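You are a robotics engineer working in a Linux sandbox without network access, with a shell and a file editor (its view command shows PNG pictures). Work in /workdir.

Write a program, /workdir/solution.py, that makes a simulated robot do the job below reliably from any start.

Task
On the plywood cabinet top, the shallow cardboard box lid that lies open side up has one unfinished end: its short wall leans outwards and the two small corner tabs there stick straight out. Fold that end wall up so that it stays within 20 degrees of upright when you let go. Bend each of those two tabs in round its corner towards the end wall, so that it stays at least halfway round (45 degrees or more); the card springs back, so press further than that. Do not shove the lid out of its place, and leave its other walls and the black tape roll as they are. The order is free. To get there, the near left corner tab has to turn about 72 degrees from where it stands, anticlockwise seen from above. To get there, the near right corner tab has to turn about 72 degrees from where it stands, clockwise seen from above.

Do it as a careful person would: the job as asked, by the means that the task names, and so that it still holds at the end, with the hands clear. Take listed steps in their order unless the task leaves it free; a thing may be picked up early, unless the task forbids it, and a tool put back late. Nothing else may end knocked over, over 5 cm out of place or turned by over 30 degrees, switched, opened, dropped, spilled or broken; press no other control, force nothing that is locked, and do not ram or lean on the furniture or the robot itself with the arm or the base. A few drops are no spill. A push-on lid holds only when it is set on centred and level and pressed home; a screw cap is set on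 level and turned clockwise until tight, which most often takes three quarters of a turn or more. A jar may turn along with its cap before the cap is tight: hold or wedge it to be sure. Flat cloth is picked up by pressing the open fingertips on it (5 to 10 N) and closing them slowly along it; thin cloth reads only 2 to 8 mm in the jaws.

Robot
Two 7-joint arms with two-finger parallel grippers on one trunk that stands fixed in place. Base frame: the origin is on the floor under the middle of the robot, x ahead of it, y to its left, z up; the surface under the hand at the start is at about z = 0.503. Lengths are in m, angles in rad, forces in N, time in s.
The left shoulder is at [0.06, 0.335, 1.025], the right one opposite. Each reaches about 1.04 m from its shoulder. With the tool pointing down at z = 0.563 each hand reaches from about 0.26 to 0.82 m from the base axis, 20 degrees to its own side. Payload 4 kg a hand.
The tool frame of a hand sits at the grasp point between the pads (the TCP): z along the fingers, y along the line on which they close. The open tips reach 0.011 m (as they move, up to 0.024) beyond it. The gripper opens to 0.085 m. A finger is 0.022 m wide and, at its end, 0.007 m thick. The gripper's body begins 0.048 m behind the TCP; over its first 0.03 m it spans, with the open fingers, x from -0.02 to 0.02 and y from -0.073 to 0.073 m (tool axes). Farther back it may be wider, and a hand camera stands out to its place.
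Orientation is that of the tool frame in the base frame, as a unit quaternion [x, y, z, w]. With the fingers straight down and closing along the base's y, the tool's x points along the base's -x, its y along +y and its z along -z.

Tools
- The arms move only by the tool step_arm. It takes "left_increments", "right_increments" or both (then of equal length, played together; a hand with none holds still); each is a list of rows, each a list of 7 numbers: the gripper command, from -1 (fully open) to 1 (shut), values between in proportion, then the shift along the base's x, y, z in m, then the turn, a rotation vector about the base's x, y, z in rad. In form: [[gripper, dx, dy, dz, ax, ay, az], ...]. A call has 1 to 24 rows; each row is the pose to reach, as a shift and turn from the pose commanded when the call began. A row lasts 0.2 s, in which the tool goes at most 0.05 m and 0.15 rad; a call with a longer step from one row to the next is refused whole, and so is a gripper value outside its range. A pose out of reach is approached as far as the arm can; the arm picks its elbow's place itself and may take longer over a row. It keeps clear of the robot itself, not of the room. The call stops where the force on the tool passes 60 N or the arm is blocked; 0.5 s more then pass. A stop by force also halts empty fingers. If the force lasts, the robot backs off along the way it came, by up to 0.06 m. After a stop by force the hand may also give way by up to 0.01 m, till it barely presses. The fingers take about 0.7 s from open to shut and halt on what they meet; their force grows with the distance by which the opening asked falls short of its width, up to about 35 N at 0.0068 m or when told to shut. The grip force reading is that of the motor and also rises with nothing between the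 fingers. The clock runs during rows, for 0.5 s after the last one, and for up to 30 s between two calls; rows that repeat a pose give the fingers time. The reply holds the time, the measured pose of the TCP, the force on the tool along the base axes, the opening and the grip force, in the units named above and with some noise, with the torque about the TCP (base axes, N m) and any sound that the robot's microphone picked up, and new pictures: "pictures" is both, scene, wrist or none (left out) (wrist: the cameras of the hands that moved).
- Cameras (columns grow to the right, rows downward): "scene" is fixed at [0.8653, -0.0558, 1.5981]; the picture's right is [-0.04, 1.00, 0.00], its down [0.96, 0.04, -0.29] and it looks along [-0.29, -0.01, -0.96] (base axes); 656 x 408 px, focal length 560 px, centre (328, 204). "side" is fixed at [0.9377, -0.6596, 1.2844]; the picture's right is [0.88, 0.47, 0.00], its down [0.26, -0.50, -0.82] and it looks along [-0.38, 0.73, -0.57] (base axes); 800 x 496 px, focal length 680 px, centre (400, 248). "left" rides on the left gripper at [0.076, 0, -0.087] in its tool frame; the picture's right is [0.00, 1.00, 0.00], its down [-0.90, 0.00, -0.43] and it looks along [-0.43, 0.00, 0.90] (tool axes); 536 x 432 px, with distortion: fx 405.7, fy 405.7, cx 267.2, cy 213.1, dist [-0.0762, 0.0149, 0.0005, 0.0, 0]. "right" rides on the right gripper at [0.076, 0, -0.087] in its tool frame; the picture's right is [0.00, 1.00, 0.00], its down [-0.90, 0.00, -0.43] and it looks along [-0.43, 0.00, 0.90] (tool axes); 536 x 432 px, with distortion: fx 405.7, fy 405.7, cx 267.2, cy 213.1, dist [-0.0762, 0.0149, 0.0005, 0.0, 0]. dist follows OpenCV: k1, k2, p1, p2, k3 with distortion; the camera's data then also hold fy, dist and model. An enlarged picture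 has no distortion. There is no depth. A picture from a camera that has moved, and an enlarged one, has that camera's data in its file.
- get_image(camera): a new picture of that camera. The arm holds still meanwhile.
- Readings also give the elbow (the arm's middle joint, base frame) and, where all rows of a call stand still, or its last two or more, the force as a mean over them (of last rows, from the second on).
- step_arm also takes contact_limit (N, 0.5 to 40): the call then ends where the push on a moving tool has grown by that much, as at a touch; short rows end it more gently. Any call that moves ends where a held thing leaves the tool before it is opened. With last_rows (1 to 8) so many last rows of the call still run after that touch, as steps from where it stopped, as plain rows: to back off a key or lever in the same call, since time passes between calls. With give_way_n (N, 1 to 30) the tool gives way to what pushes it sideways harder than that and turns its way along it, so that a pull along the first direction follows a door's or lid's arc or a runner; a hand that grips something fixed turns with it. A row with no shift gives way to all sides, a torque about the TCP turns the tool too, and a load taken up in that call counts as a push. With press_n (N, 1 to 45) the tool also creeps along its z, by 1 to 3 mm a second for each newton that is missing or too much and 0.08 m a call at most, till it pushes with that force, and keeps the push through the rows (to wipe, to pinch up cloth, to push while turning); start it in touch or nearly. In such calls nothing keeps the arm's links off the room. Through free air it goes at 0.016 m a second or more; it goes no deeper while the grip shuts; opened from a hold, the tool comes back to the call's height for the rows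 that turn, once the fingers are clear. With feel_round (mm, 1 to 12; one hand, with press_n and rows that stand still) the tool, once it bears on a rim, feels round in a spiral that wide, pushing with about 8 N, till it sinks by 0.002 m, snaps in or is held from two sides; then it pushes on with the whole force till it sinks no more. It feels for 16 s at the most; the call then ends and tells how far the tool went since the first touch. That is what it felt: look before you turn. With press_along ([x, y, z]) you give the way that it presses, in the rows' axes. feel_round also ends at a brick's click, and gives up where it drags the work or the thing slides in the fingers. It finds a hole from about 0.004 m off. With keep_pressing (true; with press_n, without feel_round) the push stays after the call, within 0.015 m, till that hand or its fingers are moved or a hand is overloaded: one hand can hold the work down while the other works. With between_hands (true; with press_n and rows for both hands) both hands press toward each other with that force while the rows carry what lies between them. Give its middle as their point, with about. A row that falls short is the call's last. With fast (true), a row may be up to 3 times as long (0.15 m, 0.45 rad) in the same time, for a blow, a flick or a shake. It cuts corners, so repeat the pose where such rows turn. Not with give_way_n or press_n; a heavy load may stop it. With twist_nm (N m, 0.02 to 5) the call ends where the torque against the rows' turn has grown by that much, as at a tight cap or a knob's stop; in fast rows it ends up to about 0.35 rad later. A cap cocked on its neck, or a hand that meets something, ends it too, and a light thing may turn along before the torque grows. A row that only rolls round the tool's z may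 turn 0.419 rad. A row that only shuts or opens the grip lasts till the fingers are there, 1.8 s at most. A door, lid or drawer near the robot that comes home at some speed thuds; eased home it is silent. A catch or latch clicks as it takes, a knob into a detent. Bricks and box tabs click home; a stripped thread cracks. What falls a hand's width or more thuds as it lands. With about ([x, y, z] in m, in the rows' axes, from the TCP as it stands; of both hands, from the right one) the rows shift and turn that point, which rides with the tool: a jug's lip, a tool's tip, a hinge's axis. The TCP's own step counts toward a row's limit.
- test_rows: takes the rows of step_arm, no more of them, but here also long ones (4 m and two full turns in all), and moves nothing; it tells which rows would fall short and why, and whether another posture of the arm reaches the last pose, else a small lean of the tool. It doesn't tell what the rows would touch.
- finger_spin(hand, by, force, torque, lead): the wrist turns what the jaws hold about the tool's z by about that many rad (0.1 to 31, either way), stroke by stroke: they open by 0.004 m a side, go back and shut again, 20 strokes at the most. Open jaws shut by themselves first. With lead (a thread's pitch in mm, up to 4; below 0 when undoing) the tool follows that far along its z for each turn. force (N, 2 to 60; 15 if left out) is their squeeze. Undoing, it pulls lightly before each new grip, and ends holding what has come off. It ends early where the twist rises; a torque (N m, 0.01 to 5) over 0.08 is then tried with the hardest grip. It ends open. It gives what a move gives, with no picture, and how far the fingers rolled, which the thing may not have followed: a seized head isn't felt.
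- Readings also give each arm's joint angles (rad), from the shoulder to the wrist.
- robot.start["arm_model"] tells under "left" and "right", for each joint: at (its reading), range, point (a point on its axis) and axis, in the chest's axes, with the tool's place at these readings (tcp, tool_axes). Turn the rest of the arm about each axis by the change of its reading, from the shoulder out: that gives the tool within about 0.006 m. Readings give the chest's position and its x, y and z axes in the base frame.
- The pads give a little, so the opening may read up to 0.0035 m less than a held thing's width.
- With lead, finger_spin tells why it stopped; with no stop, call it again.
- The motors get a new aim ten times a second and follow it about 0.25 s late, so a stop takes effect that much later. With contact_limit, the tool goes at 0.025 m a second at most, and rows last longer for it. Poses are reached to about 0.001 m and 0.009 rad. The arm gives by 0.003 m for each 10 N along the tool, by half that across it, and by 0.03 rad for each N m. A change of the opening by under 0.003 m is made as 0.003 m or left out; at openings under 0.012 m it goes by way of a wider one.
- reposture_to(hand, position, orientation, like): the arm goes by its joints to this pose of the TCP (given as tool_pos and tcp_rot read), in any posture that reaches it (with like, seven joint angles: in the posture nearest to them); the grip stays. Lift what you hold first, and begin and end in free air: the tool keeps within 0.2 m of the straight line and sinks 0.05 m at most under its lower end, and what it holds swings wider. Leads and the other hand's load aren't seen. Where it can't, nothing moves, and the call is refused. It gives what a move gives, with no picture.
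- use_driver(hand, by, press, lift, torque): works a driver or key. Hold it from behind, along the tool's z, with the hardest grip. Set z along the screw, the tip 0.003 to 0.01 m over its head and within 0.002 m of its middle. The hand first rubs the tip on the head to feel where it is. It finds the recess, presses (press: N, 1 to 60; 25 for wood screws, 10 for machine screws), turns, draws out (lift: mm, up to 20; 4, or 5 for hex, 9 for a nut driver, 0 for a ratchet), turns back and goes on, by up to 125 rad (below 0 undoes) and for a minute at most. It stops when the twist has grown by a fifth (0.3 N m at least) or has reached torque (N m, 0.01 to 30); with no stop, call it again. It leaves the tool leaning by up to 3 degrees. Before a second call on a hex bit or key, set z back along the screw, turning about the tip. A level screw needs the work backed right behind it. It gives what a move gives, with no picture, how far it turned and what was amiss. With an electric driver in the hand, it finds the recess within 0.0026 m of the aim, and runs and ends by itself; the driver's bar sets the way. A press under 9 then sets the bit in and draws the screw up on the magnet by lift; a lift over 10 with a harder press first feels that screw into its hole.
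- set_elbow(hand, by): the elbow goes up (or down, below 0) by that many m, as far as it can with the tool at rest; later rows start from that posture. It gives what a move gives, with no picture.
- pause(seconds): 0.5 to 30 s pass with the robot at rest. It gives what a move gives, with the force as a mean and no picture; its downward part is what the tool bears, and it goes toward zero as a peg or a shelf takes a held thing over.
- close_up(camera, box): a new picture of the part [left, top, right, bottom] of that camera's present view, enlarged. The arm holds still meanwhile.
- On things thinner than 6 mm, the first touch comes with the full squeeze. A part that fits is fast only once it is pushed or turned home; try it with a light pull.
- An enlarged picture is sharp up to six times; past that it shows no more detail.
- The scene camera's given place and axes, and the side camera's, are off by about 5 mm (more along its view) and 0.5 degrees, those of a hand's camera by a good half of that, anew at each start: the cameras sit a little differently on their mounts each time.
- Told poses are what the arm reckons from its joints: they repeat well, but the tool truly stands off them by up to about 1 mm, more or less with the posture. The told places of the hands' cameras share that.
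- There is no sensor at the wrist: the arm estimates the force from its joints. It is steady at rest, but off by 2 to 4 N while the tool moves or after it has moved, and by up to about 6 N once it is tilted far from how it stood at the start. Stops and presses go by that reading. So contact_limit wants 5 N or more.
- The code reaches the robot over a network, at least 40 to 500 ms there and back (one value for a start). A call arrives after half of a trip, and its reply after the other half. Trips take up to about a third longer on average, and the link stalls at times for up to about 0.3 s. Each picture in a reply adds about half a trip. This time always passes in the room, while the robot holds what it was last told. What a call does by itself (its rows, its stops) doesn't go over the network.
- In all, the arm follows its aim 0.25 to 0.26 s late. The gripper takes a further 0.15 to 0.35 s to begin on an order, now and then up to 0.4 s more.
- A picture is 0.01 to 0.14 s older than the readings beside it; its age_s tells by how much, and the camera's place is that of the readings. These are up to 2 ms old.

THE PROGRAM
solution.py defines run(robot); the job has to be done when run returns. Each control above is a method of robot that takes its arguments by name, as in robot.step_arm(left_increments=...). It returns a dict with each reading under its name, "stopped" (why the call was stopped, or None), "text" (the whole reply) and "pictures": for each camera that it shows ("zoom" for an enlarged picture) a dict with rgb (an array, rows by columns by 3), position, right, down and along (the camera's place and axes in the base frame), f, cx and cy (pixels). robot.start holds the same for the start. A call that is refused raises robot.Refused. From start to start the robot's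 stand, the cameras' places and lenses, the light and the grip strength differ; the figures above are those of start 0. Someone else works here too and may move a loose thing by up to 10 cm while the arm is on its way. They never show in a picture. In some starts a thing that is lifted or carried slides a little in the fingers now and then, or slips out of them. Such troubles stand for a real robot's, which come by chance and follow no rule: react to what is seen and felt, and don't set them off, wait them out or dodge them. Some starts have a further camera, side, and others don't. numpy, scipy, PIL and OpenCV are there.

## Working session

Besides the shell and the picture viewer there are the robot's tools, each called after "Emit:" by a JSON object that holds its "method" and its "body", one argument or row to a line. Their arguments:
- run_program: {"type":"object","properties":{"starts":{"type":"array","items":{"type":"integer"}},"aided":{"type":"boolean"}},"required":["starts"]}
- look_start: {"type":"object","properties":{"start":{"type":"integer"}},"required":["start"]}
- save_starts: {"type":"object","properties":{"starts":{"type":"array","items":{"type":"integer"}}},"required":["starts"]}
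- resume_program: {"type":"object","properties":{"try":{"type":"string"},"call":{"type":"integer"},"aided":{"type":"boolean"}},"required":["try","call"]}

Start 0 reads:
time_s: 0.0
left_tool_pos: [0.5199, 0.1583, 0.9806]
left_tcp_rot: [0.0, 1.0, 0.0, 0.0]
left_contact_force: [0.0, 0.0, 0.0]
left_ft_torque: [0.0, 0.0, 0.0]
left_gripper_width: 0.0852
left_grasp_force: 0.0
left_joint angles: [-0.044, 0.576, -0.674, 1.417, 0.363, 1.276, 2.485]
left_elbow: [0.2851, 0.347, 1.3799]
right_tool_pos: [0.5954, -0.3283, 0.9249]
right_tcp_rot: [-0.001, 1.0, 0.0, -0.001]
right_contact_force: [0.0, 0.0, 0.0]
right_ft_torque: [0.0, 0.0, 0.0]
right_gripper_width: 0.0852
right_grasp_force: 0.0
right_joint angles: [0.567, 0.85, 1.136, 1.388, -0.766, 1.382, -2.567]
right_elbow: [0.335, -0.166, 1.298]
chest position: [-0.0001, 0.0, 1.0249]
chest axes: [[1.0, 0.0001, 0.0], [-0.0001, 1.0, 0.0], [0.0, 0.0, 1.0]]
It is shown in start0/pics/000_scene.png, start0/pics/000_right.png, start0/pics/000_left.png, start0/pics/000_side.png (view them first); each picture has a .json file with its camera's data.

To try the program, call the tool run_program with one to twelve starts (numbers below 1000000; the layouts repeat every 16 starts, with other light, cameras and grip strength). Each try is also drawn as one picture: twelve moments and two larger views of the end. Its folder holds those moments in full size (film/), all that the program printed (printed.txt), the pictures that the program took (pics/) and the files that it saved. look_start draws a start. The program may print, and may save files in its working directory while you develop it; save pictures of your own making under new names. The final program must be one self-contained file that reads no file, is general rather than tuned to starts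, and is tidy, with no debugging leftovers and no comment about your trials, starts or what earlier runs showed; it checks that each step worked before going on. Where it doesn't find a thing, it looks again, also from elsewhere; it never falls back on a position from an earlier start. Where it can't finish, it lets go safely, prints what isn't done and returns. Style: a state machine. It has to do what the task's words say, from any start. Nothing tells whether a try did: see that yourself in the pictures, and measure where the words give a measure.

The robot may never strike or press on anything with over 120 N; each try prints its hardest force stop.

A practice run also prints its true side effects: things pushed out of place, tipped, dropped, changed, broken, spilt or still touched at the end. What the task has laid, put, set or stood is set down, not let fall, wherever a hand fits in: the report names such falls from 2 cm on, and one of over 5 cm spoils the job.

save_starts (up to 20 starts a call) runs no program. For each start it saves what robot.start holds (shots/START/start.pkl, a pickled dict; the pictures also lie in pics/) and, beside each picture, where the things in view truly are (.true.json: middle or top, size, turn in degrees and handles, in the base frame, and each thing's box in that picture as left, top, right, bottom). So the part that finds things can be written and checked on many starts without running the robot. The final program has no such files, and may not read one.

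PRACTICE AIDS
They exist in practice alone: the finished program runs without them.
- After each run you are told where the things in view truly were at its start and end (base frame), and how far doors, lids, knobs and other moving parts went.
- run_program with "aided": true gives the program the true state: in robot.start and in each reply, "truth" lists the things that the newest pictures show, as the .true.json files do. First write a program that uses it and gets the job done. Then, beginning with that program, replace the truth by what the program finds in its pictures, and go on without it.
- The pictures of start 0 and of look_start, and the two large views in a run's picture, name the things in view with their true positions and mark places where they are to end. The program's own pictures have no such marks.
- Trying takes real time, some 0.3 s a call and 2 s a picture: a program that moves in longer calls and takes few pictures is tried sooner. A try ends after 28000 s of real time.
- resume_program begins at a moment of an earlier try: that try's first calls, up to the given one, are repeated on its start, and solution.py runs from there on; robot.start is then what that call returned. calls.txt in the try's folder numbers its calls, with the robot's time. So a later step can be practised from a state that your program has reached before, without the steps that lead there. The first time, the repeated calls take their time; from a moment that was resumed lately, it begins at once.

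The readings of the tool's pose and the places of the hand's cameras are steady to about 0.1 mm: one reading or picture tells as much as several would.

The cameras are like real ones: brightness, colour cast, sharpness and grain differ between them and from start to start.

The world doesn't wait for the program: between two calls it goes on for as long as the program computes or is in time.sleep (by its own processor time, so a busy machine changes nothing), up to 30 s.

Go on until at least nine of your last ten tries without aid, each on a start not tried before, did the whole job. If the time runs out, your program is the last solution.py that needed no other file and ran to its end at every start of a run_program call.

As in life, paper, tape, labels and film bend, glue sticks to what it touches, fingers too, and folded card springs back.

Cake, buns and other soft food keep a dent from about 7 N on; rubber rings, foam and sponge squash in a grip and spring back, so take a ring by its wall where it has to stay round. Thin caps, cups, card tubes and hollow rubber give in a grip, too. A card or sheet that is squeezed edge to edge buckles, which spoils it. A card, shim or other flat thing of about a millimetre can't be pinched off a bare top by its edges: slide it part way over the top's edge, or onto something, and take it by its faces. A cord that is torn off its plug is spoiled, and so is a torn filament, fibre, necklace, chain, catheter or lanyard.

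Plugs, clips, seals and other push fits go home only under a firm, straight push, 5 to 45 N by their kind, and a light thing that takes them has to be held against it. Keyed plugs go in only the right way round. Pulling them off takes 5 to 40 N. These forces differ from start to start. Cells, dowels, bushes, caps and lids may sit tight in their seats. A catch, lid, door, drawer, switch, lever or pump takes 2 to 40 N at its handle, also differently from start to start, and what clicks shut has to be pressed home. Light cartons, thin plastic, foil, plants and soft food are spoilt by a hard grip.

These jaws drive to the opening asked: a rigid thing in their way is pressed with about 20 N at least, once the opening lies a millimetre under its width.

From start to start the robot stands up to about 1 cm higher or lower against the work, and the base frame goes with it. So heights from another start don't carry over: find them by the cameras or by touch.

```bash
cd /workdir && ls -laR . | head -50 && cat start0/pics/*.json
```

```text
.:
total 16
drwxr-xr-x  4 agent agent 4096 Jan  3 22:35 .
drwxr-xr-x 22 root  root  4096 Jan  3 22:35 ..
drwxr-xr-x  2 agent agent 4096 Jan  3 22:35 pics
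drwxr-xr-x  3 agent agent 4096 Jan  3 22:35 start0

./pics:
total 8
drwxr-xr-x 2 agent agent 4096 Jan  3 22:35 .
drwxr-xr-x 4 agent agent 4096 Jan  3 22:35 ..

./start0:
total 12
drwxr-xr-x 3 agent agent 4096 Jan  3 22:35 .
drwxr-xr-x 4 agent agent 4096 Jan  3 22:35 ..
drwxr-xr-x 2 agent agent 4096 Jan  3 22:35 pics

./start0/pics:
total 1708
drwxr-xr-x 2 agent agent   4096 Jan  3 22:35 .
drwxr-xr-x 3 agent agent   4096 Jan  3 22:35 ..
-rw-r--r-- 1 agent agent    268 Jan  1  1970 000_left.json
-rw-r--r-- 1 agent agent 358867 Jan  1  1970 000_left.png
-rw-r--r-- 1 agent agent    268 Jan  1  1970 000_right.json
-rw-r--r-- 1 agent agent 317131 Jan  1  1970 000_right.png
-rw-r--r-- 1 agent agent    197 Jan  1  1970 000_scene.json
-rw-r--r-- 1 agent agent 425308 Jan  1  1970 000_scene.png
-rw-r--r-- 1 agent agent    196 Jan  1  1970 000_side.json
-rw-r--r-- 1 agent agent 615548 Jan  1  1970 000_side.png
{"position": [0.443, 0.157, 1.0668], "right": [-0.0014, 1.0, 0.0001], "down": [0.9032, 0.0011, 0.4292], "along": [0.4292, 0.0007, -0.9032], "f": 405.7, "cx": 267.2, "cy": 213.1, "fy": 405.7, "dist": [-0.0762, 0.0149, 0.0005, 0.0, 0], "model": "radial", "age_s": 0.032}{"position": [0.5204, -0.3286, 1.0114], "right": [-0.0034, 1.0, 0.0004], "down": [0.904, 0.003, 0.4275], "along": [0.4275, 0.0019, -0.904], "f": 405.7, "cx": 267.2, "cy": 213.1, "fy": 405.7, "dist": [-0.0762, 0.0149, 0.0005, 0.0, 0], "model": "radial", "age_s": 0.025}{"position": [0.8653, -0.0558, 1.5981], "right": [-0.043, 0.9991, 0.0], "down": [0.9571, 0.0412, -0.2867], "along": [-0.2864, -0.0123, -0.958], "f": 560.5, "cx": 328.0, "cy": 204.0, "age_s": 0.039}{"position": [0.9377, -0.6596, 1.2844], "right": [0.8849, 0.4658, 0.0], "down": [0.2646, -0.5026, -0.823], "along": [-0.3834, 0.7282, -0.568], "f": 680.5, "cx":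 400.0, "cy": 248.0, "age_s": 0.084}
```

View /workdir/start0/pics/000_scene.png

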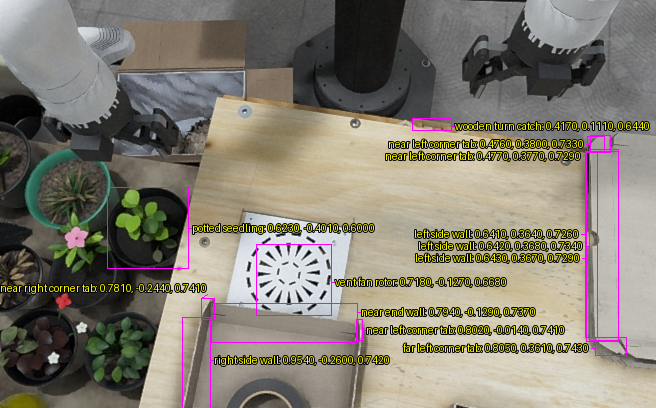

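View /workdir/start0/pics/000_side.png

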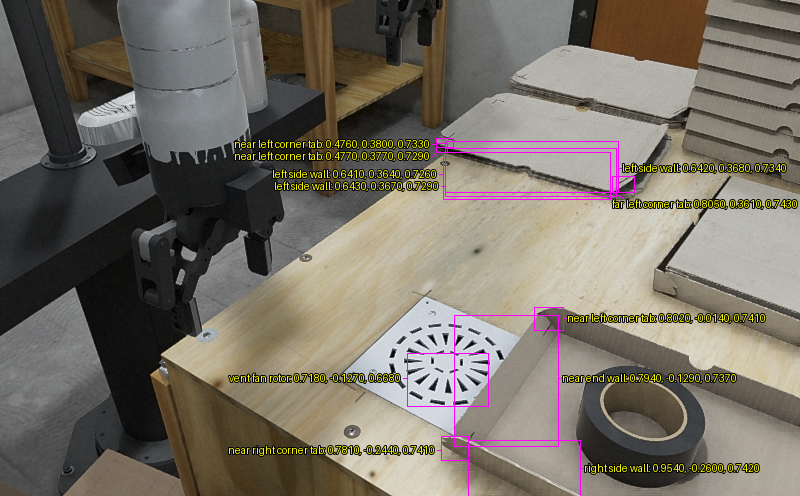

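View /workdir/start0/pics/000_left.png

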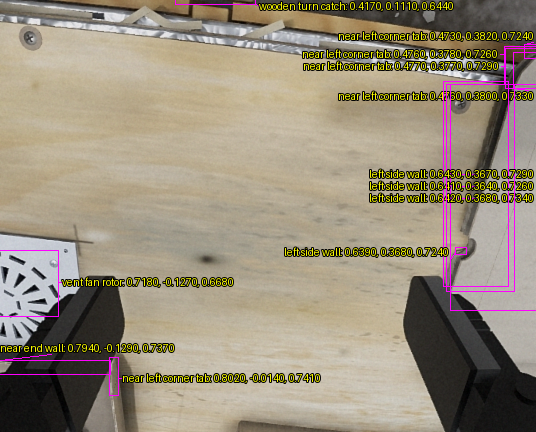

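View /workdir/start0/pics/000_right.png

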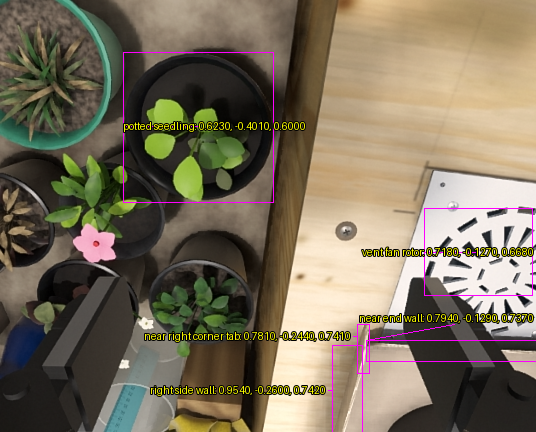

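Emit:
{"method": "save_starts", "body": {
  "starts": [0,1,2,3,4,5,6,7,8,9,10,11,12,13,14,15]
}}

```text
shots/0: start.pkl, pics/000_scene.true.json, pics/000_right.true.json, pics/000_left.true.json, pics/000_side.true.json
shots/1: start.pkl, pics/000_scene.true.json, pics/000_right.true.json, pics/000_left.true.json, pics/000_side.true.json
shots/2: start.pkl, pics/000_scene.true.json, pics/000_right.true.json, pics/000_left.true.json, pics/000_side.true.json
shots/3: start.pkl, pics/000_scene.true.json, pics/000_right.true.json, pics/000_left.true.json, pics/000_side.true.json
shots/4: start.pkl, pics/000_scene.true.json, pics/000_right.true.json, pics/000_left.true.json, pics/000_side.true.json
shots/5: start.pkl, pics/000_scene.true.json, pics/000_right.true.json, pics/000_left.true.json, pics/000_side.true.json
shots/6: start.pkl, pics/000_scene.true.json, pics/000_right.true.json, pics/000_left.true.json, pics/000_side.true.json
shots/7: start.pkl, pics/000_scene.true.json, pics/000_right.true.json, pics/000_left.true.json, pics/000_side.true.json
shots/8: start.pkl, pics/000_scene.true.json, pics/000_right.true.json, pics/000_left.true.json, pics/000_side.true.json
shots/9: start.pkl, pics/000_scene.true.json, pics/000_right.true.json, pics/000_left.true.json, pics/000_side.true.json
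shots/10: start.pkl, pics/000_scene.true.json, pics/000_right.true.json, pics/000_left.true.json, pics/000_side.true.json
shots/11: start.pkl, pics/000_scene.true.json, pics/000_right.true.json, pics/000_left.true.json, pics/000_side.true.json
shots/12: start.pkl, pics/000_scene.true.json, pics/000_right.true.json, pics/000_left.true.json, pics/000_side.true.json
shots/13: start.pkl, pics/000_scene.true.json, pics/000_right.true.json, pics/000_left.true.json, pics/000_side.true.json
shots/14: start.pkl, pics/000_scene.true.json, pics/000_right.true.json, pics/000_left.true.json, pics/000_side.true.json
shots/15: start.pkl, pics/000_scene.true.json, pics/000_right.true.json, pics/000_left.true.json, pics/000_side.true.json
```

```bash
cd /workdir && ls -R shots/0; cat shots/0/pics/000_scene.true.json; echo; cat shots/0/pics/000_side.true.json; python3 -c "
import pickle
d=pickle.load(open('shots/0/start.pkl','rb'))
for k,v in d.items():
    if k!='pictures': print(k,':',v)
for k,v in d['pictures'].items():
    print(k,{a:(b if a!='rgb' else b.shape) for a,b in v.items()})
"; nproc; free -g; python3 -c "import cv2,scipy,numpy;print(cv2.__version__,scipy.__version__,numpy.__version__)"; pip list 2>/dev/null
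```

```text
shots/0:
pics
start.pkl

shots/0/pics:
000_left.json
000_left.png
000_left.true.json
000_right.json
000_right.png
000_right.true.json
000_scene.json
000_scene.png
000_scene.true.json
000_side.json
000_side.png
000_side.true.json
{"time_s": 0.0, "things": [{"name": "near end wall", "centre": [0.794, -0.129, 0.737], "handles": [[0.784, -0.128, 0.746]], "moves": "turns", "axis": [0.09, 1.0, 0.0], "pivot": [0.807, -0.13, 0.725], "now": 42.1, "shut_open": [90.0, 0.0], "box": [211, 303, 357, 342]}, {"name": "near left corner tab", "centre": [0.802, -0.014, 0.741], "handles": [[0.793, -0.014, 0.739]], "moves": "turns", "axis": [0.02, 0.13, 0.99], "pivot": [0.815, -0.014, 0.743], "now": 3.0, "shut_open": [92.0, 0.0], "box": [356, 319, 362, 340]}, {"name": "near right corner tab", "centre": [0.781, -0.244, 0.741], "handles": [[0.773, -0.242, 0.739]], "moves": "turns", "axis": [0.01, 0.13, -0.99], "pivot": [0.794, -0.246, 0.743], "now": 3.0, "shut_open": [92.0, 0.0], "box": [201, 298, 214, 319]}, {"name": "near left corner tab", "centre": [0.476, 0.38, 0.733], "handles": [[0.468, 0.382, 0.733]], "moves": "turns", "axis": [-0.06, -0.99, 0.15], "pivot": [0.49, 0.377, 0.734], "now": 0.0, "shut_open": [92.0, 0.0], "box": [590, 135, 610, 152]}, {"name": "near left corner tab", "centre": [0.477, 0.377, 0.729], "handles": [[0.469, 0.38, 0.729]], "moves": "turns", "axis": [-0.05, -1.0, 0.0], "pivot": [0.49, 0.375, 0.729], "now": -0.0, "shut_open": [92.0, 0.0], "box": [587, 136, 604, 152]}, {"name": "near left corner tab", "centre": [0.476, 0.378, 0.726], "handles": [[0.467, 0.38, 0.726]], "moves": "turns", "axis": [-0.07, -1.0, 0.0], "pivot": [0.489, 0.375, 0.726], "now": -0.0, "shut_open": [92.0, 0.0]}, {"name": "near left corner tab", "centre": [0.473, 0.382, 0.724], "handles":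 [[0.464, 0.384, 0.724]], "moves": "turns", "axis": [-0.07, -1.0, 0.0], "pivot": [0.486, 0.379, 0.724], "now": 0.0, "shut_open": [92.0, 0.0]}, {"name": "left side wall", "centre": [0.642, 0.368, 0.734], "handles": [[0.701, 0.349, 0.736]], "moves": "turns", "axis": [1.0, -0.06, 0.0], "pivot": [0.644, 0.387, 0.731], "now": -8.5, "shut_open": [90.0, 0.0], "box": [589, 149, 618, 340]}, {"name": "vent fan rotor", "centre": [0.718, -0.127, 0.668], "moves": "turns", "axis": [0.0, 0.0, 1.0], "pivot": [0.718, -0.127, 0.661], "now": 0.0, "shut_open": [0.0, 360.0], "box": [256, 244, 331, 315]}, {"name": "left side wall", "centre": [0.641, 0.364, 0.726], "handles": [[0.7, 0.345, 0.726]], "moves": "turns", "axis": [1.0, -0.07, 0.0], "pivot": [0.643, 0.383, 0.726], "now": -0.0, "shut_open": [90.0, 0.0], "box": [585, 151, 597, 337]}, {"name": "left side wall", "centre": [0.643, 0.367, 0.729], "handles": [[0.703, 0.349, 0.729]], "moves": "turns", "axis": [1.0, -0.05, 0.0], "pivot": [0.644, 0.386, 0.729], "now": -0.0, "shut_open": [90.0, 0.0], "box": [586, 151, 618, 341]}, {"name": "left side wall", "centre": [0.639, 0.368, 0.724], "handles": [[0.697, 0.348, 0.724]], "moves": "turns", "axis": [1.0, -0.07, 0.0], "pivot": [0.64, 0.386, 0.724], "now": -0.0, "shut_open": [90.0, 0.0]}, {"name": "wooden turn catch", "centre": [0.417, 0.111, 0.644], "handles": [[0.416, 0.111, 0.644]], "moves": "turns", "axis": [0.99, -0.12, 0.0], "pivot": [0.426, 0.11, 0.644], "now": -0.0, "shut_open": [0.0, 90.0], "box": [412, 118, 451, 130]}, {"name": "potted seedling", "centre": [0.623, -0.401, 0.6], "size": [0.15, 0.143, 0.193], "yaw": -97.0, "tilt": 0, "foot_top_z": [0.503, 0.696], "box": [107, 187, 188, 268]}, {"name": "right side wall", "centre": [0.954, -0.26, 0.742], "handles": [[1.014, -0.267, 0.755]],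 "moves": "turns", "axis": [-1.0, 0.09, 0.0], "pivot": [0.954, -0.258, 0.725], "now": 82.4, "shut_open": [90.0, 0.0], "box": [182, 317, 210, 408]}, {"name": "far left corner tab", "centre": [0.805, 0.361, 0.743], "handles": [[0.811, 0.364, 0.749]], "moves": "turns", "axis": [0.06, 0.99, -0.15], "pivot": [0.795, 0.358, 0.734], "now": -46.0, "shut_open": [92.0, 0.0], "box": [595, 337, 626, 355]}]}
{"time_s": 0.0, "things": [{"name": "near end wall", "centre": [0.794, -0.129, 0.737], "handles": [[0.784, -0.128, 0.746]], "moves": "turns", "axis": [0.09, 1.0, 0.0], "pivot": [0.807, -0.13, 0.725], "now": 42.1, "shut_open": [90.0, 0.0], "box": [454, 315, 558, 446]}, {"name": "near left corner tab", "centre": [0.802, -0.014, 0.741], "handles": [[0.793, -0.014, 0.739]], "moves": "turns", "axis": [0.02, 0.13, 0.99], "pivot": [0.815, -0.014, 0.743], "now": 3.0, "shut_open": [92.0, 0.0], "box": [534, 307, 563, 330]}, {"name": "near right corner tab", "centre": [0.781, -0.244, 0.741], "handles": [[0.773, -0.242, 0.739]], "moves": "turns", "axis": [0.01, 0.13, -0.99], "pivot": [0.794, -0.246, 0.743], "now": 3.0, "shut_open": [92.0, 0.0], "box": [441, 436, 468, 460]}, {"name": "near left corner tab", "centre": [0.476, 0.38, 0.733], "handles": [[0.468, 0.382, 0.733]], "moves": "turns", "axis": [-0.06, -0.99, 0.15], "pivot": [0.49, 0.377, 0.734], "now": 0.0, "shut_open": [92.0, 0.0], "box": [436, 138, 453, 147]}, {"name": "near left corner tab", "centre": [0.477, 0.377, 0.729], "handles": [[0.469, 0.38, 0.729]], "moves": "turns", "axis": [-0.05, -1.0, 0.0], "pivot": [0.49, 0.375, 0.729], "now": -0.0, "shut_open": [92.0, 0.0], "box": [436, 143, 447, 152]}, {"name": "near left corner tab", "centre": [0.476, 0.378, 0.726], "handles": [[0.467, 0.38, 0.726]], "moves": "turns", "axis": [-0.07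, -1.0, 0.0], "pivot": [0.489, 0.375, 0.726], "now": -0.0, "shut_open": [92.0, 0.0]}, {"name": "near left corner tab", "centre": [0.473, 0.382, 0.724], "handles": [[0.464, 0.384, 0.724]], "moves": "turns", "axis": [-0.07, -1.0, 0.0], "pivot": [0.486, 0.379, 0.724], "now": 0.0, "shut_open": [92.0, 0.0]}, {"name": "left side wall", "centre": [0.642, 0.368, 0.734], "handles": [[0.701, 0.349, 0.736]], "moves": "turns", "axis": [1.0, -0.06, 0.0], "pivot": [0.644, 0.387, 0.731], "now": -8.5, "shut_open": [90.0, 0.0], "box": [445, 141, 618, 192]}, {"name": "vent fan rotor", "centre": [0.718, -0.127, 0.668], "moves": "turns", "axis": [0.0, 0.0, 1.0], "pivot": [0.718, -0.127, 0.661], "now": 0.0, "shut_open": [0.0, 360.0], "box": [407, 353, 488, 406]}, {"name": "left side wall", "centre": [0.641, 0.364, 0.726], "handles": [[0.7, 0.345, 0.726]], "moves": "turns", "axis": [1.0, -0.07, 0.0], "pivot": [0.643, 0.383, 0.726], "now": -0.0, "shut_open": [90.0, 0.0], "box": [443, 152, 610, 199]}, {"name": "left side wall", "centre": [0.643, 0.367, 0.729], "handles": [[0.703, 0.349, 0.729]], "moves": "turns", "axis": [1.0, -0.05, 0.0], "pivot": [0.644, 0.386, 0.729], "now": -0.0, "shut_open": [90.0, 0.0], "box": [445, 148, 616, 196]}, {"name": "left side wall", "centre": [0.639, 0.368, 0.724], "handles": [[0.697, 0.348, 0.724]], "moves": "turns", "axis": [1.0, -0.07, 0.0], "pivot": [0.64, 0.386, 0.724], "now": -0.0, "shut_open": [90.0, 0.0]}, {"name": "wooden turn catch", "centre": [0.417, 0.111, 0.644], "handles": [[0.416, 0.111, 0.644]], "moves": "turns", "axis": [0.99, -0.12, 0.0], "pivot": [0.426, 0.11, 0.644], "now": -0.0, "shut_open": [0.0, 90.0]}, {"name": "potted seedling", "centre": [0.623, -0.401, 0.6], "size": [0.15, 0.143, 0.193], "yaw": -97.0, "tilt": 0, "foot_top_z": [0.503, 0.696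]}, {"name": "right side wall", "centre": [0.954, -0.26, 0.742], "handles": [[1.014, -0.267, 0.755]], "moves": "turns", "axis": [-1.0, 0.09, 0.0], "pivot": [0.954, -0.258, 0.725], "now": 82.4, "shut_open": [90.0, 0.0], "box": [468, 440, 580, 496]}, {"name": "far left corner tab", "centre": [0.805, 0.361, 0.743], "handles": [[0.811, 0.364, 0.749]], "moves": "turns", "axis": [0.06, 0.99, -0.15], "pivot": [0.795, 0.358, 0.734], "now": -46.0, "shut_open": [92.0, 0.0], "box": [612, 176, 634, 192]}]}stopped : None
text : time_s: 0.0
left_tool_pos: [0.5199, 0.1583, 0.9806]
left_tcp_rot: [0.0, 1.0, 0.0, 0.0]
left_contact_force: [0.0, 0.0, 0.0]
left_ft_torque: [0.0, 0.0, 0.0]
left_gripper_width: 0.0852
left_grasp_force: 0.0
left_joint angles: [-0.044, 0.576, -0.674, 1.417, 0.363, 1.276, 2.485]
left_elbow: [0.2851, 0.347, 1.3799]
right_tool_pos: [0.5954, -0.3283, 0.9249]
right_tcp_rot: [-0.001, 1.0, 0.0, -0.001]
right_contact_force: [0.0, 0.0, 0.0]
right_ft_torque: [0.0, 0.0, 0.0]
right_gripper_width: 0.0852
right_grasp_force: 0.0
right_joint angles: [0.567, 0.85, 1.136, 1.388, -0.766, 1.382, -2.567]
right_elbow: [0.335, -0.166, 1.298]
chest position: [-0.0001, 0.0, 1.0249]
chest axes: [[1.0, 0.0001, 0.0], [-0.0001, 1.0, 0.0], [0.0, 0.0, 1.0]]
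time_s : 0.0
left_tool_pos : [0.5199, 0.1583, 0.9806]
left_tcp_rot : [0.0, 1.0, 0.0, 0.0]
left_contact_force : [0.0, 0.0, 0.0]
left_ft_torque : [0.0, 0.0, 0.0]
left_gripper_width : 0.0852
left_grasp_force : 0.0
left_joint angles : [-0.044, 0.576, -0.674, 1.417, 0.363, 1.276, 2.485]
left_elbow : [0.2851, 0.347, 1.3799]
right_tool_pos : [0.5954, -0.3283, 0.9249]
right_tcp_rot : [-0.001, 1.0, 0.0, -0.001]
right_contact_force : [0.0, 0.0, 0.0]
right_ft_torque : [0.0, 0.0, 0.0]
right_gripper_width : 0.0852
right_grasp_force : 0.0
right_joint angles : [0.567, 0.85, 1.136, 1.388, -0.766, 1.382, -2.567]
right_elbow : [0.335, -0.166, 1.298]
chest position : [-0.0001, 0.0, 1.0249]
chest axes : [[1.0, 0.0001, 0.0], [-0.0001, 1.0, 0.0], [0.0, 0.0, 1.0]]
arm_model : {'left': {'at': [-0.04416, 0.57544, -0.67352, 1.41738, 0.36303, 1.27514, 2.48483], 'range': [[-3.05433, 3.05433], [-2.19911, 2.19911], [-3.05433, 3.05433], [0.03491, 2.53073], [-3.05433, 3.05433], [-2.04204, 2.04204], [-3.05433, 3.05433]], 'point': [[0.06, 0.33, -0.1284], [0.0598, 0.3354, 0.0], [0.1739, 0.3468, 0.1765], [0.2851, 0.3467, 0.3551], [0.44, 0.22, 0.2964], [0.5201, 0.158, 0.2654], [0.5199, 0.158, 0.098]], 'axis': [[0.0, 0.0, -1.0], [-0.0442, 0.999, 0.0], [0.5437, 0.024, 0.8389], [0.4882, 0.804, -0.3395], [0.7577, -0.5835, -0.2923], [0.6102, 0.7923, 0.0001], [-0.0007, 0.0006, -1.0]], 'slides': [False, False, False, False, False, False, False], 'tcp': [0.5198, 0.1581, -0.0441], 'tool_axes': [[-1.0, -0.0005, 0.0007], [-0.0005, 1.0, 0.0006], [-0.0007, 0.0006, -1.0]]}, 'right': {'at': [0.56671, 0.84928, 1.13638, 1.38719, -0.7662, 1.38195, -2.56651], 'range': [[-3.05433, 3.05433], [-2.19911, 2.19911], [-3.05433, 3.05433], [0.03491, 2.53073], [-3.05433, 3.05433], [-2.04204, 2.04204], [-3.05433, 3.05433]], 'point': [[0.06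, -0.33, -0.1284], [0.0629, -0.3345, 0.0], [0.1996, -0.2551, 0.139], [0.3346, -0.166, 0.2736], [0.5084, -0.2726, 0.2296], [0.5959, -0.3288, 0.2095], [0.5956, -0.3285, 0.042]], 'axis': [[0.0, 0.0, 1.0], [-0.5369, 0.8436, 0.0], [-0.6335, -0.4031, -0.6605], [0.2795, 0.6767, -0.6811], [-0.8251, 0.5321, 0.1901], [0.5419, 0.8405, -0.0005], [0.0023, -0.0009, 1.0]], 'slides': [False, False, False, False, False, False, False], 'tcp': [0.5953, -0.3284, -0.1], 'tool_axes': [[-1.0, -0.0024, 0.0023], [-0.0024, 1.0, 0.0009], [-0.0023, 0.0009, -1.0]]}}
scene {'position': array([ 0.8653, -0.0558,  1.5981]), 'right': array([-0.043 ,  0.9991,  0.    ]), 'down': array([ 0.9571,  0.0412, -0.2867]), 'along': array([-0.2864, -0.0123, -0.958 ]), 'f': 560.5, 'cx': 328.0, 'cy': 204.0, 'age_s': 0.039, 'rgb': (408, 656, 3)}
right {'position': array([ 0.5204, -0.3286,  1.0114]), 'right': array([-3.4e-03,  1.0e+00,  4.0e-04]), 'down': array([0.904 , 0.003 , 0.4275]), 'along': array([ 0.4275,  0.0019, -0.904 ]), 'f': 405.7, 'cx': 267.2, 'cy': 213.1, 'fy': 405.7, 'dist': array([-0.0762,  0.0149,  0.0005,  0.    ,  0.    ]), 'model': 'radial', 'age_s': 0.025, 'rgb': (432, 536, 3)}
left {'position': array([0.443 , 0.157 , 1.0668]), 'right': array([-1.4e-03,  1.0e+00,  1.0e-04]), 'down': array([0.9032, 0.0011, 0.4292]), 'along': array([ 4.292e-01,  7.000e-04, -9.032e-01]), 'f': 405.7, 'cx': 267.2, 'cy': 213.1, 'fy': 405.7, 'dist': array([-0.0762,  0.0149,  0.0005,  0.    ,  0.    ]), 'model': 'radial', 'age_s': 0.032, 'rgb': (432, 536, 3)}
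side {'position': array([ 0.9377, -0.6596,  1.2844]), 'right': array([0.8849, 0.4658, 0.    ]), 'down': array([ 0.2646, -0.5026, -0.823 ]), 'along': array([-0.3834,  0.7282, -0.568 ]), 'f': 680.5, 'cx': 400.0, 'cy': 248.0, 'age_s': 0.084, 'rgb': (496, 800, 3)}
2
               total        used        free      shared  buff/cache   available
Mem:               3           0           3           0           0           3
Swap:              0           0           0
4.12.0 1.16.1 2.3.5
```

```bash
cd /workdir && mkdir -p dev && cat > dev/summ.py <<'E'
import json,pickle,numpy as np,sys,glob
from PIL import Image
ims=[];ims2=[]
for s in range(16):
    d=pickle.load(open(f'shots/{s}/start.pkl','rb'))
    print('==',s,d['left_tool_pos'],d['right_tool_pos'],d['right_tcp_rot'],list(d['pictures']), d['pictures']['scene']['position'],d['pictures']['scene']['along'],d['pictures']['scene']['f'])
    seen=set()
    for f in glob.glob(f'shots/{s}/pics/*.true.json'):
        for t in json.load(open(f))['things']:
            k=(t['name'],tuple(t['centre']))
            if k in seen: continue
            seen.add(k)
            if t['centre'][1]<0.2 and t['centre'][0]>0.6 and t['centre'][2]>0.69:
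                print('   ',t['name'],t['centre'],t.get('pivot'),t.get('axis'),t.get('now'),t.get('size'),t.get('yaw'))
    ims.append(d['pictures']['scene']['rgb'])
    ims2.append(d['pictures']['side']['rgb'] if 'side' in d['pictures'] else np.zeros((496,800,3),np.uint8))
def sheet(ims,n,w,h):
    S=Image.new('RGB',(w*4,h*4))
    for i,a in enumerate(ims): S.paste(Image.fromarray(a).resize((w,h)),(i%4*w,i//4*h))
    S.save(n)
sheet(ims,'dev/scenes.png',492,306);sheet(ims2,'dev/sides.png',492,306)
E
python3 dev/summ.py
```

```text
== 0 [0.5199, 0.1583, 0.9806] [0.5954, -0.3283, 0.9249] [-0.001, 1.0, 0.0, -0.001] ['scene', 'right', 'left', 'side'] [ 0.8653 -0.0558  1.5981] [-0.2864 -0.0123 -0.958 ] 560.5
    near end wall [0.794, -0.129, 0.737] [0.807, -0.13, 0.725] [0.09, 1.0, 0.0] 42.1 None None
    near left corner tab [0.802, -0.014, 0.741] [0.815, -0.014, 0.743] [0.02, 0.13, 0.99] 3.0 None None
    near right corner tab [0.781, -0.244, 0.741] [0.794, -0.246, 0.743] [0.01, 0.13, -0.99] 3.0 None None
    right side wall [0.954, -0.26, 0.742] [0.954, -0.258, 0.725] [-1.0, 0.09, 0.0] 82.4 None None
== 1 [0.5824, 0.2325, 0.9135] [0.5173, -0.1663, 1.0051] [0.0, 1.0, 0.0, 0.0] ['scene', 'right', 'left', 'side'] [0.4808 0.1345 1.5686] [ 0.2315 -0.2382 -0.9432] 560.5
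    near end wall [0.776, 0.003, 0.727] [0.789, 0.004, 0.715] [-0.09, 1.0, 0.0] 42.1 None None
    near left corner tab [0.763, 0.118, 0.731] [0.776, 0.12, 0.732] [-0.01, 0.13, 0.99] 3.0 None None
    near right corner tab [0.784, -0.112, 0.731] [0.797, -0.112, 0.732] [-0.02, 0.13, -0.99] 3.0 None None
    left side wall [0.936, 0.134, 0.732] [0.936, 0.132, 0.715] [1.0, 0.09, 0.0] 82.4 None None
== 2 [0.5193, 0.1607, 0.9621] [0.5506, -0.4092, 0.9201] [-0.001, 1.0, 0.0, 0.0] ['scene', 'right', 'left', 'side'] [ 0.8966 -0.075   1.5934] [-0.357  -0.0345 -0.9335] 560.5
    near end wall [0.754, -0.122, 0.728] [0.767, -0.123, 0.716] [0.02, 1.0, 0.0] 42.1 None None
    near left corner tab [0.754, -0.007, 0.731] [0.768, -0.006, 0.733] [0.01, 0.13, 0.99] 3.0 None None
    near right corner tab [0.749, -0.238, 0.731] [0.762, -0.239, 0.733] [0.0, 0.13, -0.99] 3.0 None None
== 3 [0.5773, 0.2456, 0.9478] [0.5577, -0.216, 0.9429] [0.0, 1.0, 0.0, 0.0] ['scene', 'right', 'left', 'side'] [0.6598 0.0865 1.5944] [ 0.0272 -0.1786 -0.9836] 560.5
    near end wall [0.796, -0.01, 0.741] [0.809, -0.01, 0.729] [-0.06, 1.0, 0.0] 42.1 None None
    near left corner tab [0.786, 0.105, 0.744] [0.799, 0.106, 0.746] [0.0, 0.13, 0.99] 3.0 None None
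    near right corner tab [0.8, -0.126, 0.744] [0.813, -0.126, 0.746] [-0.01, 0.13, -0.99] 3.0 None None
== 4 [0.5782, 0.2422, 0.9504] [0.5279, -0.3387, 0.9898] [0.0, 1.0, 0.0, 0.001] ['scene', 'right', 'left', 'side'] [6.2650e-01 5.0000e-04 1.6411e+00] [ 0.0101 -0.1932 -0.9811] 560.5
    near end wall [0.75, -0.076, 0.727] [0.763, -0.076, 0.715] [0.03, 1.0, 0.0] 42.1 None None
    near left corner tab [0.751, 0.039, 0.731] [0.764, 0.04, 0.732] [0.01, 0.13, 0.99] 3.0 None None
    near right corner tab [0.744, -0.191, 0.731] [0.757, -0.193, 0.732] [0.0, 0.13, -0.99] 3.0 None None
    near left corner tab [0.854, 0.182, 0.731] [0.841, 0.183, 0.731] [-0.13, 0.02, 0.99] 89.2 None None
    near right corner tab [0.864, 0.187, 0.736] [0.851, 0.188, 0.734] [0.01, 0.0, 1.0] 89.2 None None
== 5 [0.5293, 0.1252, 0.9748] [0.4924, -0.3887, 0.9846] [0.001, 1.0, -0.001, 0.0] ['scene', 'right', 'left', 'side'] [ 0.7214 -0.0629  1.6038] [-0.1967 -0.0649 -0.9783] 560.5
    near end wall [0.737, -0.145, 0.725] [0.75, -0.146, 0.713] [0.08, 1.0, 0.0] 42.1 None None
    near left corner tab [0.744, -0.03, 0.729] [0.757, -0.03, 0.73] [0.01, 0.13, 0.99] 3.0 None None
    near right corner tab [0.725, -0.26, 0.729] [0.738, -0.262, 0.73] [0.01, 0.13, -0.99] 3.0 None None
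    near left corner tab [0.854, 0.107, 0.729] [0.84, 0.11, 0.729] [-0.13, 0.02, 0.99] 89.2 None None
    near right corner tab [0.864, 0.112, 0.734] [0.851, 0.114, 0.732] [0.01, 0.0, 1.0] 89.2 None None
== 6 [0.498, 0.2176, 1.0111] [0.5719, -0.2577, 0.9573] [0.001, 1.0, 0.0, 0.0] ['scene', 'right', 'left', 'side'] [ 0.7914 -0.0402  1.6262] [-0.2233  0.016  -0.9746] 560.5
    near end wall [0.791, -0.036, 0.739] [0.804, -0.036, 0.727] [-0.04, 1.0, 0.0] 42.1 None None
    near left corner tab [0.783, 0.079, 0.743] [0.796, 0.08, 0.744] [0.0, 0.13, 0.99] 3.0 None None
    near right corner tab [0.792, -0.152, 0.743] [0.806, -0.152, 0.744] [-0.01, 0.13, -0.99] 3.0 None None
== 7 [0.5058, 0.1992, 1.0071] [0.4916, -0.2315, 1.0106] [0.0, 1.0, 0.0, 0.0] ['scene', 'right', 'left', 'side'] [ 0.6887 -0.0969  1.6129] [-0.0883  0.0109 -0.996 ] 560.5
    near end wall [0.76, -0.075, 0.742] [0.773, -0.076, 0.73] [0.05, 1.0, 0.0] 42.1 None None
    near left corner tab [0.763, 0.04, 0.746] [0.776, 0.041, 0.747] [0.01, 0.13, 0.99] 3.0 None None
    near right corner tab [0.752, -0.19, 0.746] [0.765, -0.192, 0.747] [0.0, 0.13, -0.99] 3.0 None None
== 8 [0.5361, 0.2362, 0.947] [0.5883, -0.2175, 0.9173] [-0.001, 1.0, -0.001, 0.001] ['scene', 'right', 'left', 'side'] [0.7016 0.0094 1.5683] [-0.1243 -0.0387 -0.9915] 560.5
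    near end wall [0.749, -0.001, 0.733] [0.762, 0.001, 0.722] [-0.11, 0.99, 0.0] 42.1 None None
    near left corner tab [0.733, 0.114, 0.737] [0.746, 0.116, 0.739] [-0.01, 0.13, 0.99] 3.0 None None
    near right corner tab [0.76, -0.116, 0.737] [0.773, -0.115, 0.739] [-0.02, 0.13, -0.99] 3.0 None None
== 9 [0.5348, 0.0957, 0.95] [0.4849, -0.2453, 1.0028] [0.0, 1.0, 0.0, 0.0] ['scene', 'right', 'left', 'side'] [8.7860e-01 1.5000e-03 1.5398e+00] [-0.3408 -0.1985 -0.919 ] 517.0
    near end wall [0.789, -0.131, 0.728] [0.802, -0.132, 0.716] [0.09, 1.0, 0.0] 42.1 None None
    near left corner tab [0.796, -0.016, 0.732] [0.81, -0.016, 0.734] [0.02, 0.13, 0.99] 3.0 None None
    near right corner tab [0.776, -0.246, 0.732] [0.789, -0.248, 0.734] [0.01, 0.13, -0.99] 3.0 None None
    near left corner tab [0.907, 0.121, 0.733] [0.894, 0.123, 0.733] [-0.13, 0.02, 0.99] 89.2 None None
    near right corner tab [0.918, 0.125, 0.737] [0.905, 0.127, 0.735] [0.01, 0.0, 1.0] 89.2 None None
== 10 [0.5266, 0.1339, 0.9864] [0.577, -0.2452, 0.9505] [0.0, 1.0, 0.0, 0.0] ['scene', 'right', 'left', 'side'] [ 0.373  -0.1236  1.516 ] [ 0.3912  0.1001 -0.9149] 560.5
    near end wall [0.736, -0.074, 0.74] [0.749, -0.074, 0.728] [-0.01, 1.0, 0.0] 42.1 None None
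    near left corner tab [0.732, 0.041, 0.744] [0.746, 0.042, 0.745] [0.0, 0.13, 0.99] 3.0 None None
    near right corner tab [0.734, -0.19, 0.744] [0.747, -0.191, 0.745] [0.0, 0.13, -0.99] 3.0 None None
    near left corner tab [0.83, 0.187, 0.744] [0.817, 0.189, 0.744] [-0.13, 0.01, 0.99] 89.2 None None
    right side wall [0.908, -0.19, 0.745] [0.908, -0.187, 0.727] [-1.0, -0.01, 0.0] 82.4 None None
    near right corner tab [0.84, 0.193, 0.749] [0.827, 0.194, 0.747] [0.01, 0.0, 1.0] 89.2 None None
    duct tape [0.876, -0.072, 0.752] None None None [0.115, 0.115, 0.048] -92.0
== 11 [0.5236, 0.1433, 1.0049] [0.5512, -0.3878, 1.0045] [0.001, 1.0, 0.0, 0.0] ['scene', 'right', 'left', 'side'] [ 0.8185 -0.1561  1.6076] [-0.2807  0.0242 -0.9595] 560.5
    near end wall [0.75, -0.088, 0.727] [0.763, -0.087, 0.715] [-0.02, 1.0, 0.0] 42.1 None None
    near left corner tab [0.745, 0.028, 0.731] [0.758, 0.029, 0.732] [0.0, 0.13, 0.99] 3.0 None None
    near right corner tab [0.749, -0.203, 0.731] [0.762, -0.204, 0.732] [-0.01, 0.13, -0.99] 3.0 None None
    near left corner tab [0.841, 0.175, 0.731] [0.828, 0.176, 0.731] [-0.13, 0.01, 0.99] 89.2 None None
    near right corner tab [0.851, 0.18, 0.736] [0.837, 0.181, 0.734] [0.01, 0.0, 1.0] 89.2 None None
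== 12 [0.5934, 0.289, 0.8955] [0.5691, -0.2632, 0.9033] [0.0, 1.0, 0.0, 0.0] ['scene', 'right', 'left', 'side'] [0.5531 0.0235 1.6103] [ 1.972e-01  4.000e-04 -9.804e-01] 560.5
    near end wall [0.805, 0.036, 0.724] [0.818, 0.037, 0.712] [-0.1, 1.0, 0.0] 42.1 None None
    near left corner tab [0.79, 0.151, 0.728] [0.804, 0.153, 0.73] [-0.01, 0.13, 0.99] 3.0 None None
    near right corner tab [0.813, -0.079, 0.728] [0.826, -0.079, 0.73] [-0.02, 0.13, -0.99] 3.0 None None
== 13 [0.4995, 0.2133, 0.9961] [0.5699, -0.311, 0.973] [0.001, 1.0, 0.0, 0.001] ['scene', 'right', 'left', 'side'] [ 0.7872 -0.0455  1.634 ] [-0.2078  0.0053 -0.9782] 560.5
    near end wall [0.767, -0.064, 0.74] [0.78, -0.064, 0.728] [0.02, 1.0, 0.0] 42.1 None None
    near left corner tab [0.767, 0.051, 0.744] [0.78, 0.052, 0.745] [0.01, 0.13, 0.99] 3.0 None None
    near right corner tab [0.761, -0.179, 0.744] [0.774, -0.181, 0.745] [0.0, 0.13, -0.99] 3.0 None None
== 14 [0.5181, 0.1643, 0.9462] [0.5379, -0.3219, 0.9935] [-0.002, 1.0, 0.0, 0.001] ['scene', 'right', 'left', 'side'] [ 0.878  -0.0848  1.5905] [-0.3154 -0.0095 -0.9489] 560.5
    near end wall [0.777, -0.044, 0.734] [0.79, -0.043, 0.722] [-0.08, 1.0, 0.0] 42.1 None None
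    near left corner tab [0.765, 0.071, 0.738] [0.778, 0.073, 0.74] [-0.01, 0.13, 0.99] 3.0 None None
    near right corner tab [0.783, -0.159, 0.738] [0.797, -0.159, 0.74] [-0.01, 0.13, -0.99] 3.0 None None
== 15 [0.4965, 0.2219, 1.0022] [0.4966, -0.2211, 0.9795] [0.0, 1.0, 0.0, 0.0] ['scene', 'right', 'left', 'side'] [0.8873 0.0769 1.5696] [-0.3712 -0.089  -0.9243] 560.5
    near end wall [0.785, -0.041, 0.734] [0.798, -0.04, 0.722] [-0.06, 1.0, 0.0] 42.1 None None
    near left corner tab [0.775, 0.074, 0.738] [0.788, 0.076, 0.739] [0.0, 0.13, 0.99] 3.0 None None
    near right corner tab [0.789, -0.156, 0.738] [0.802, -0.156, 0.739] [-0.01, 0.13, -0.99] 3.0 None None
```

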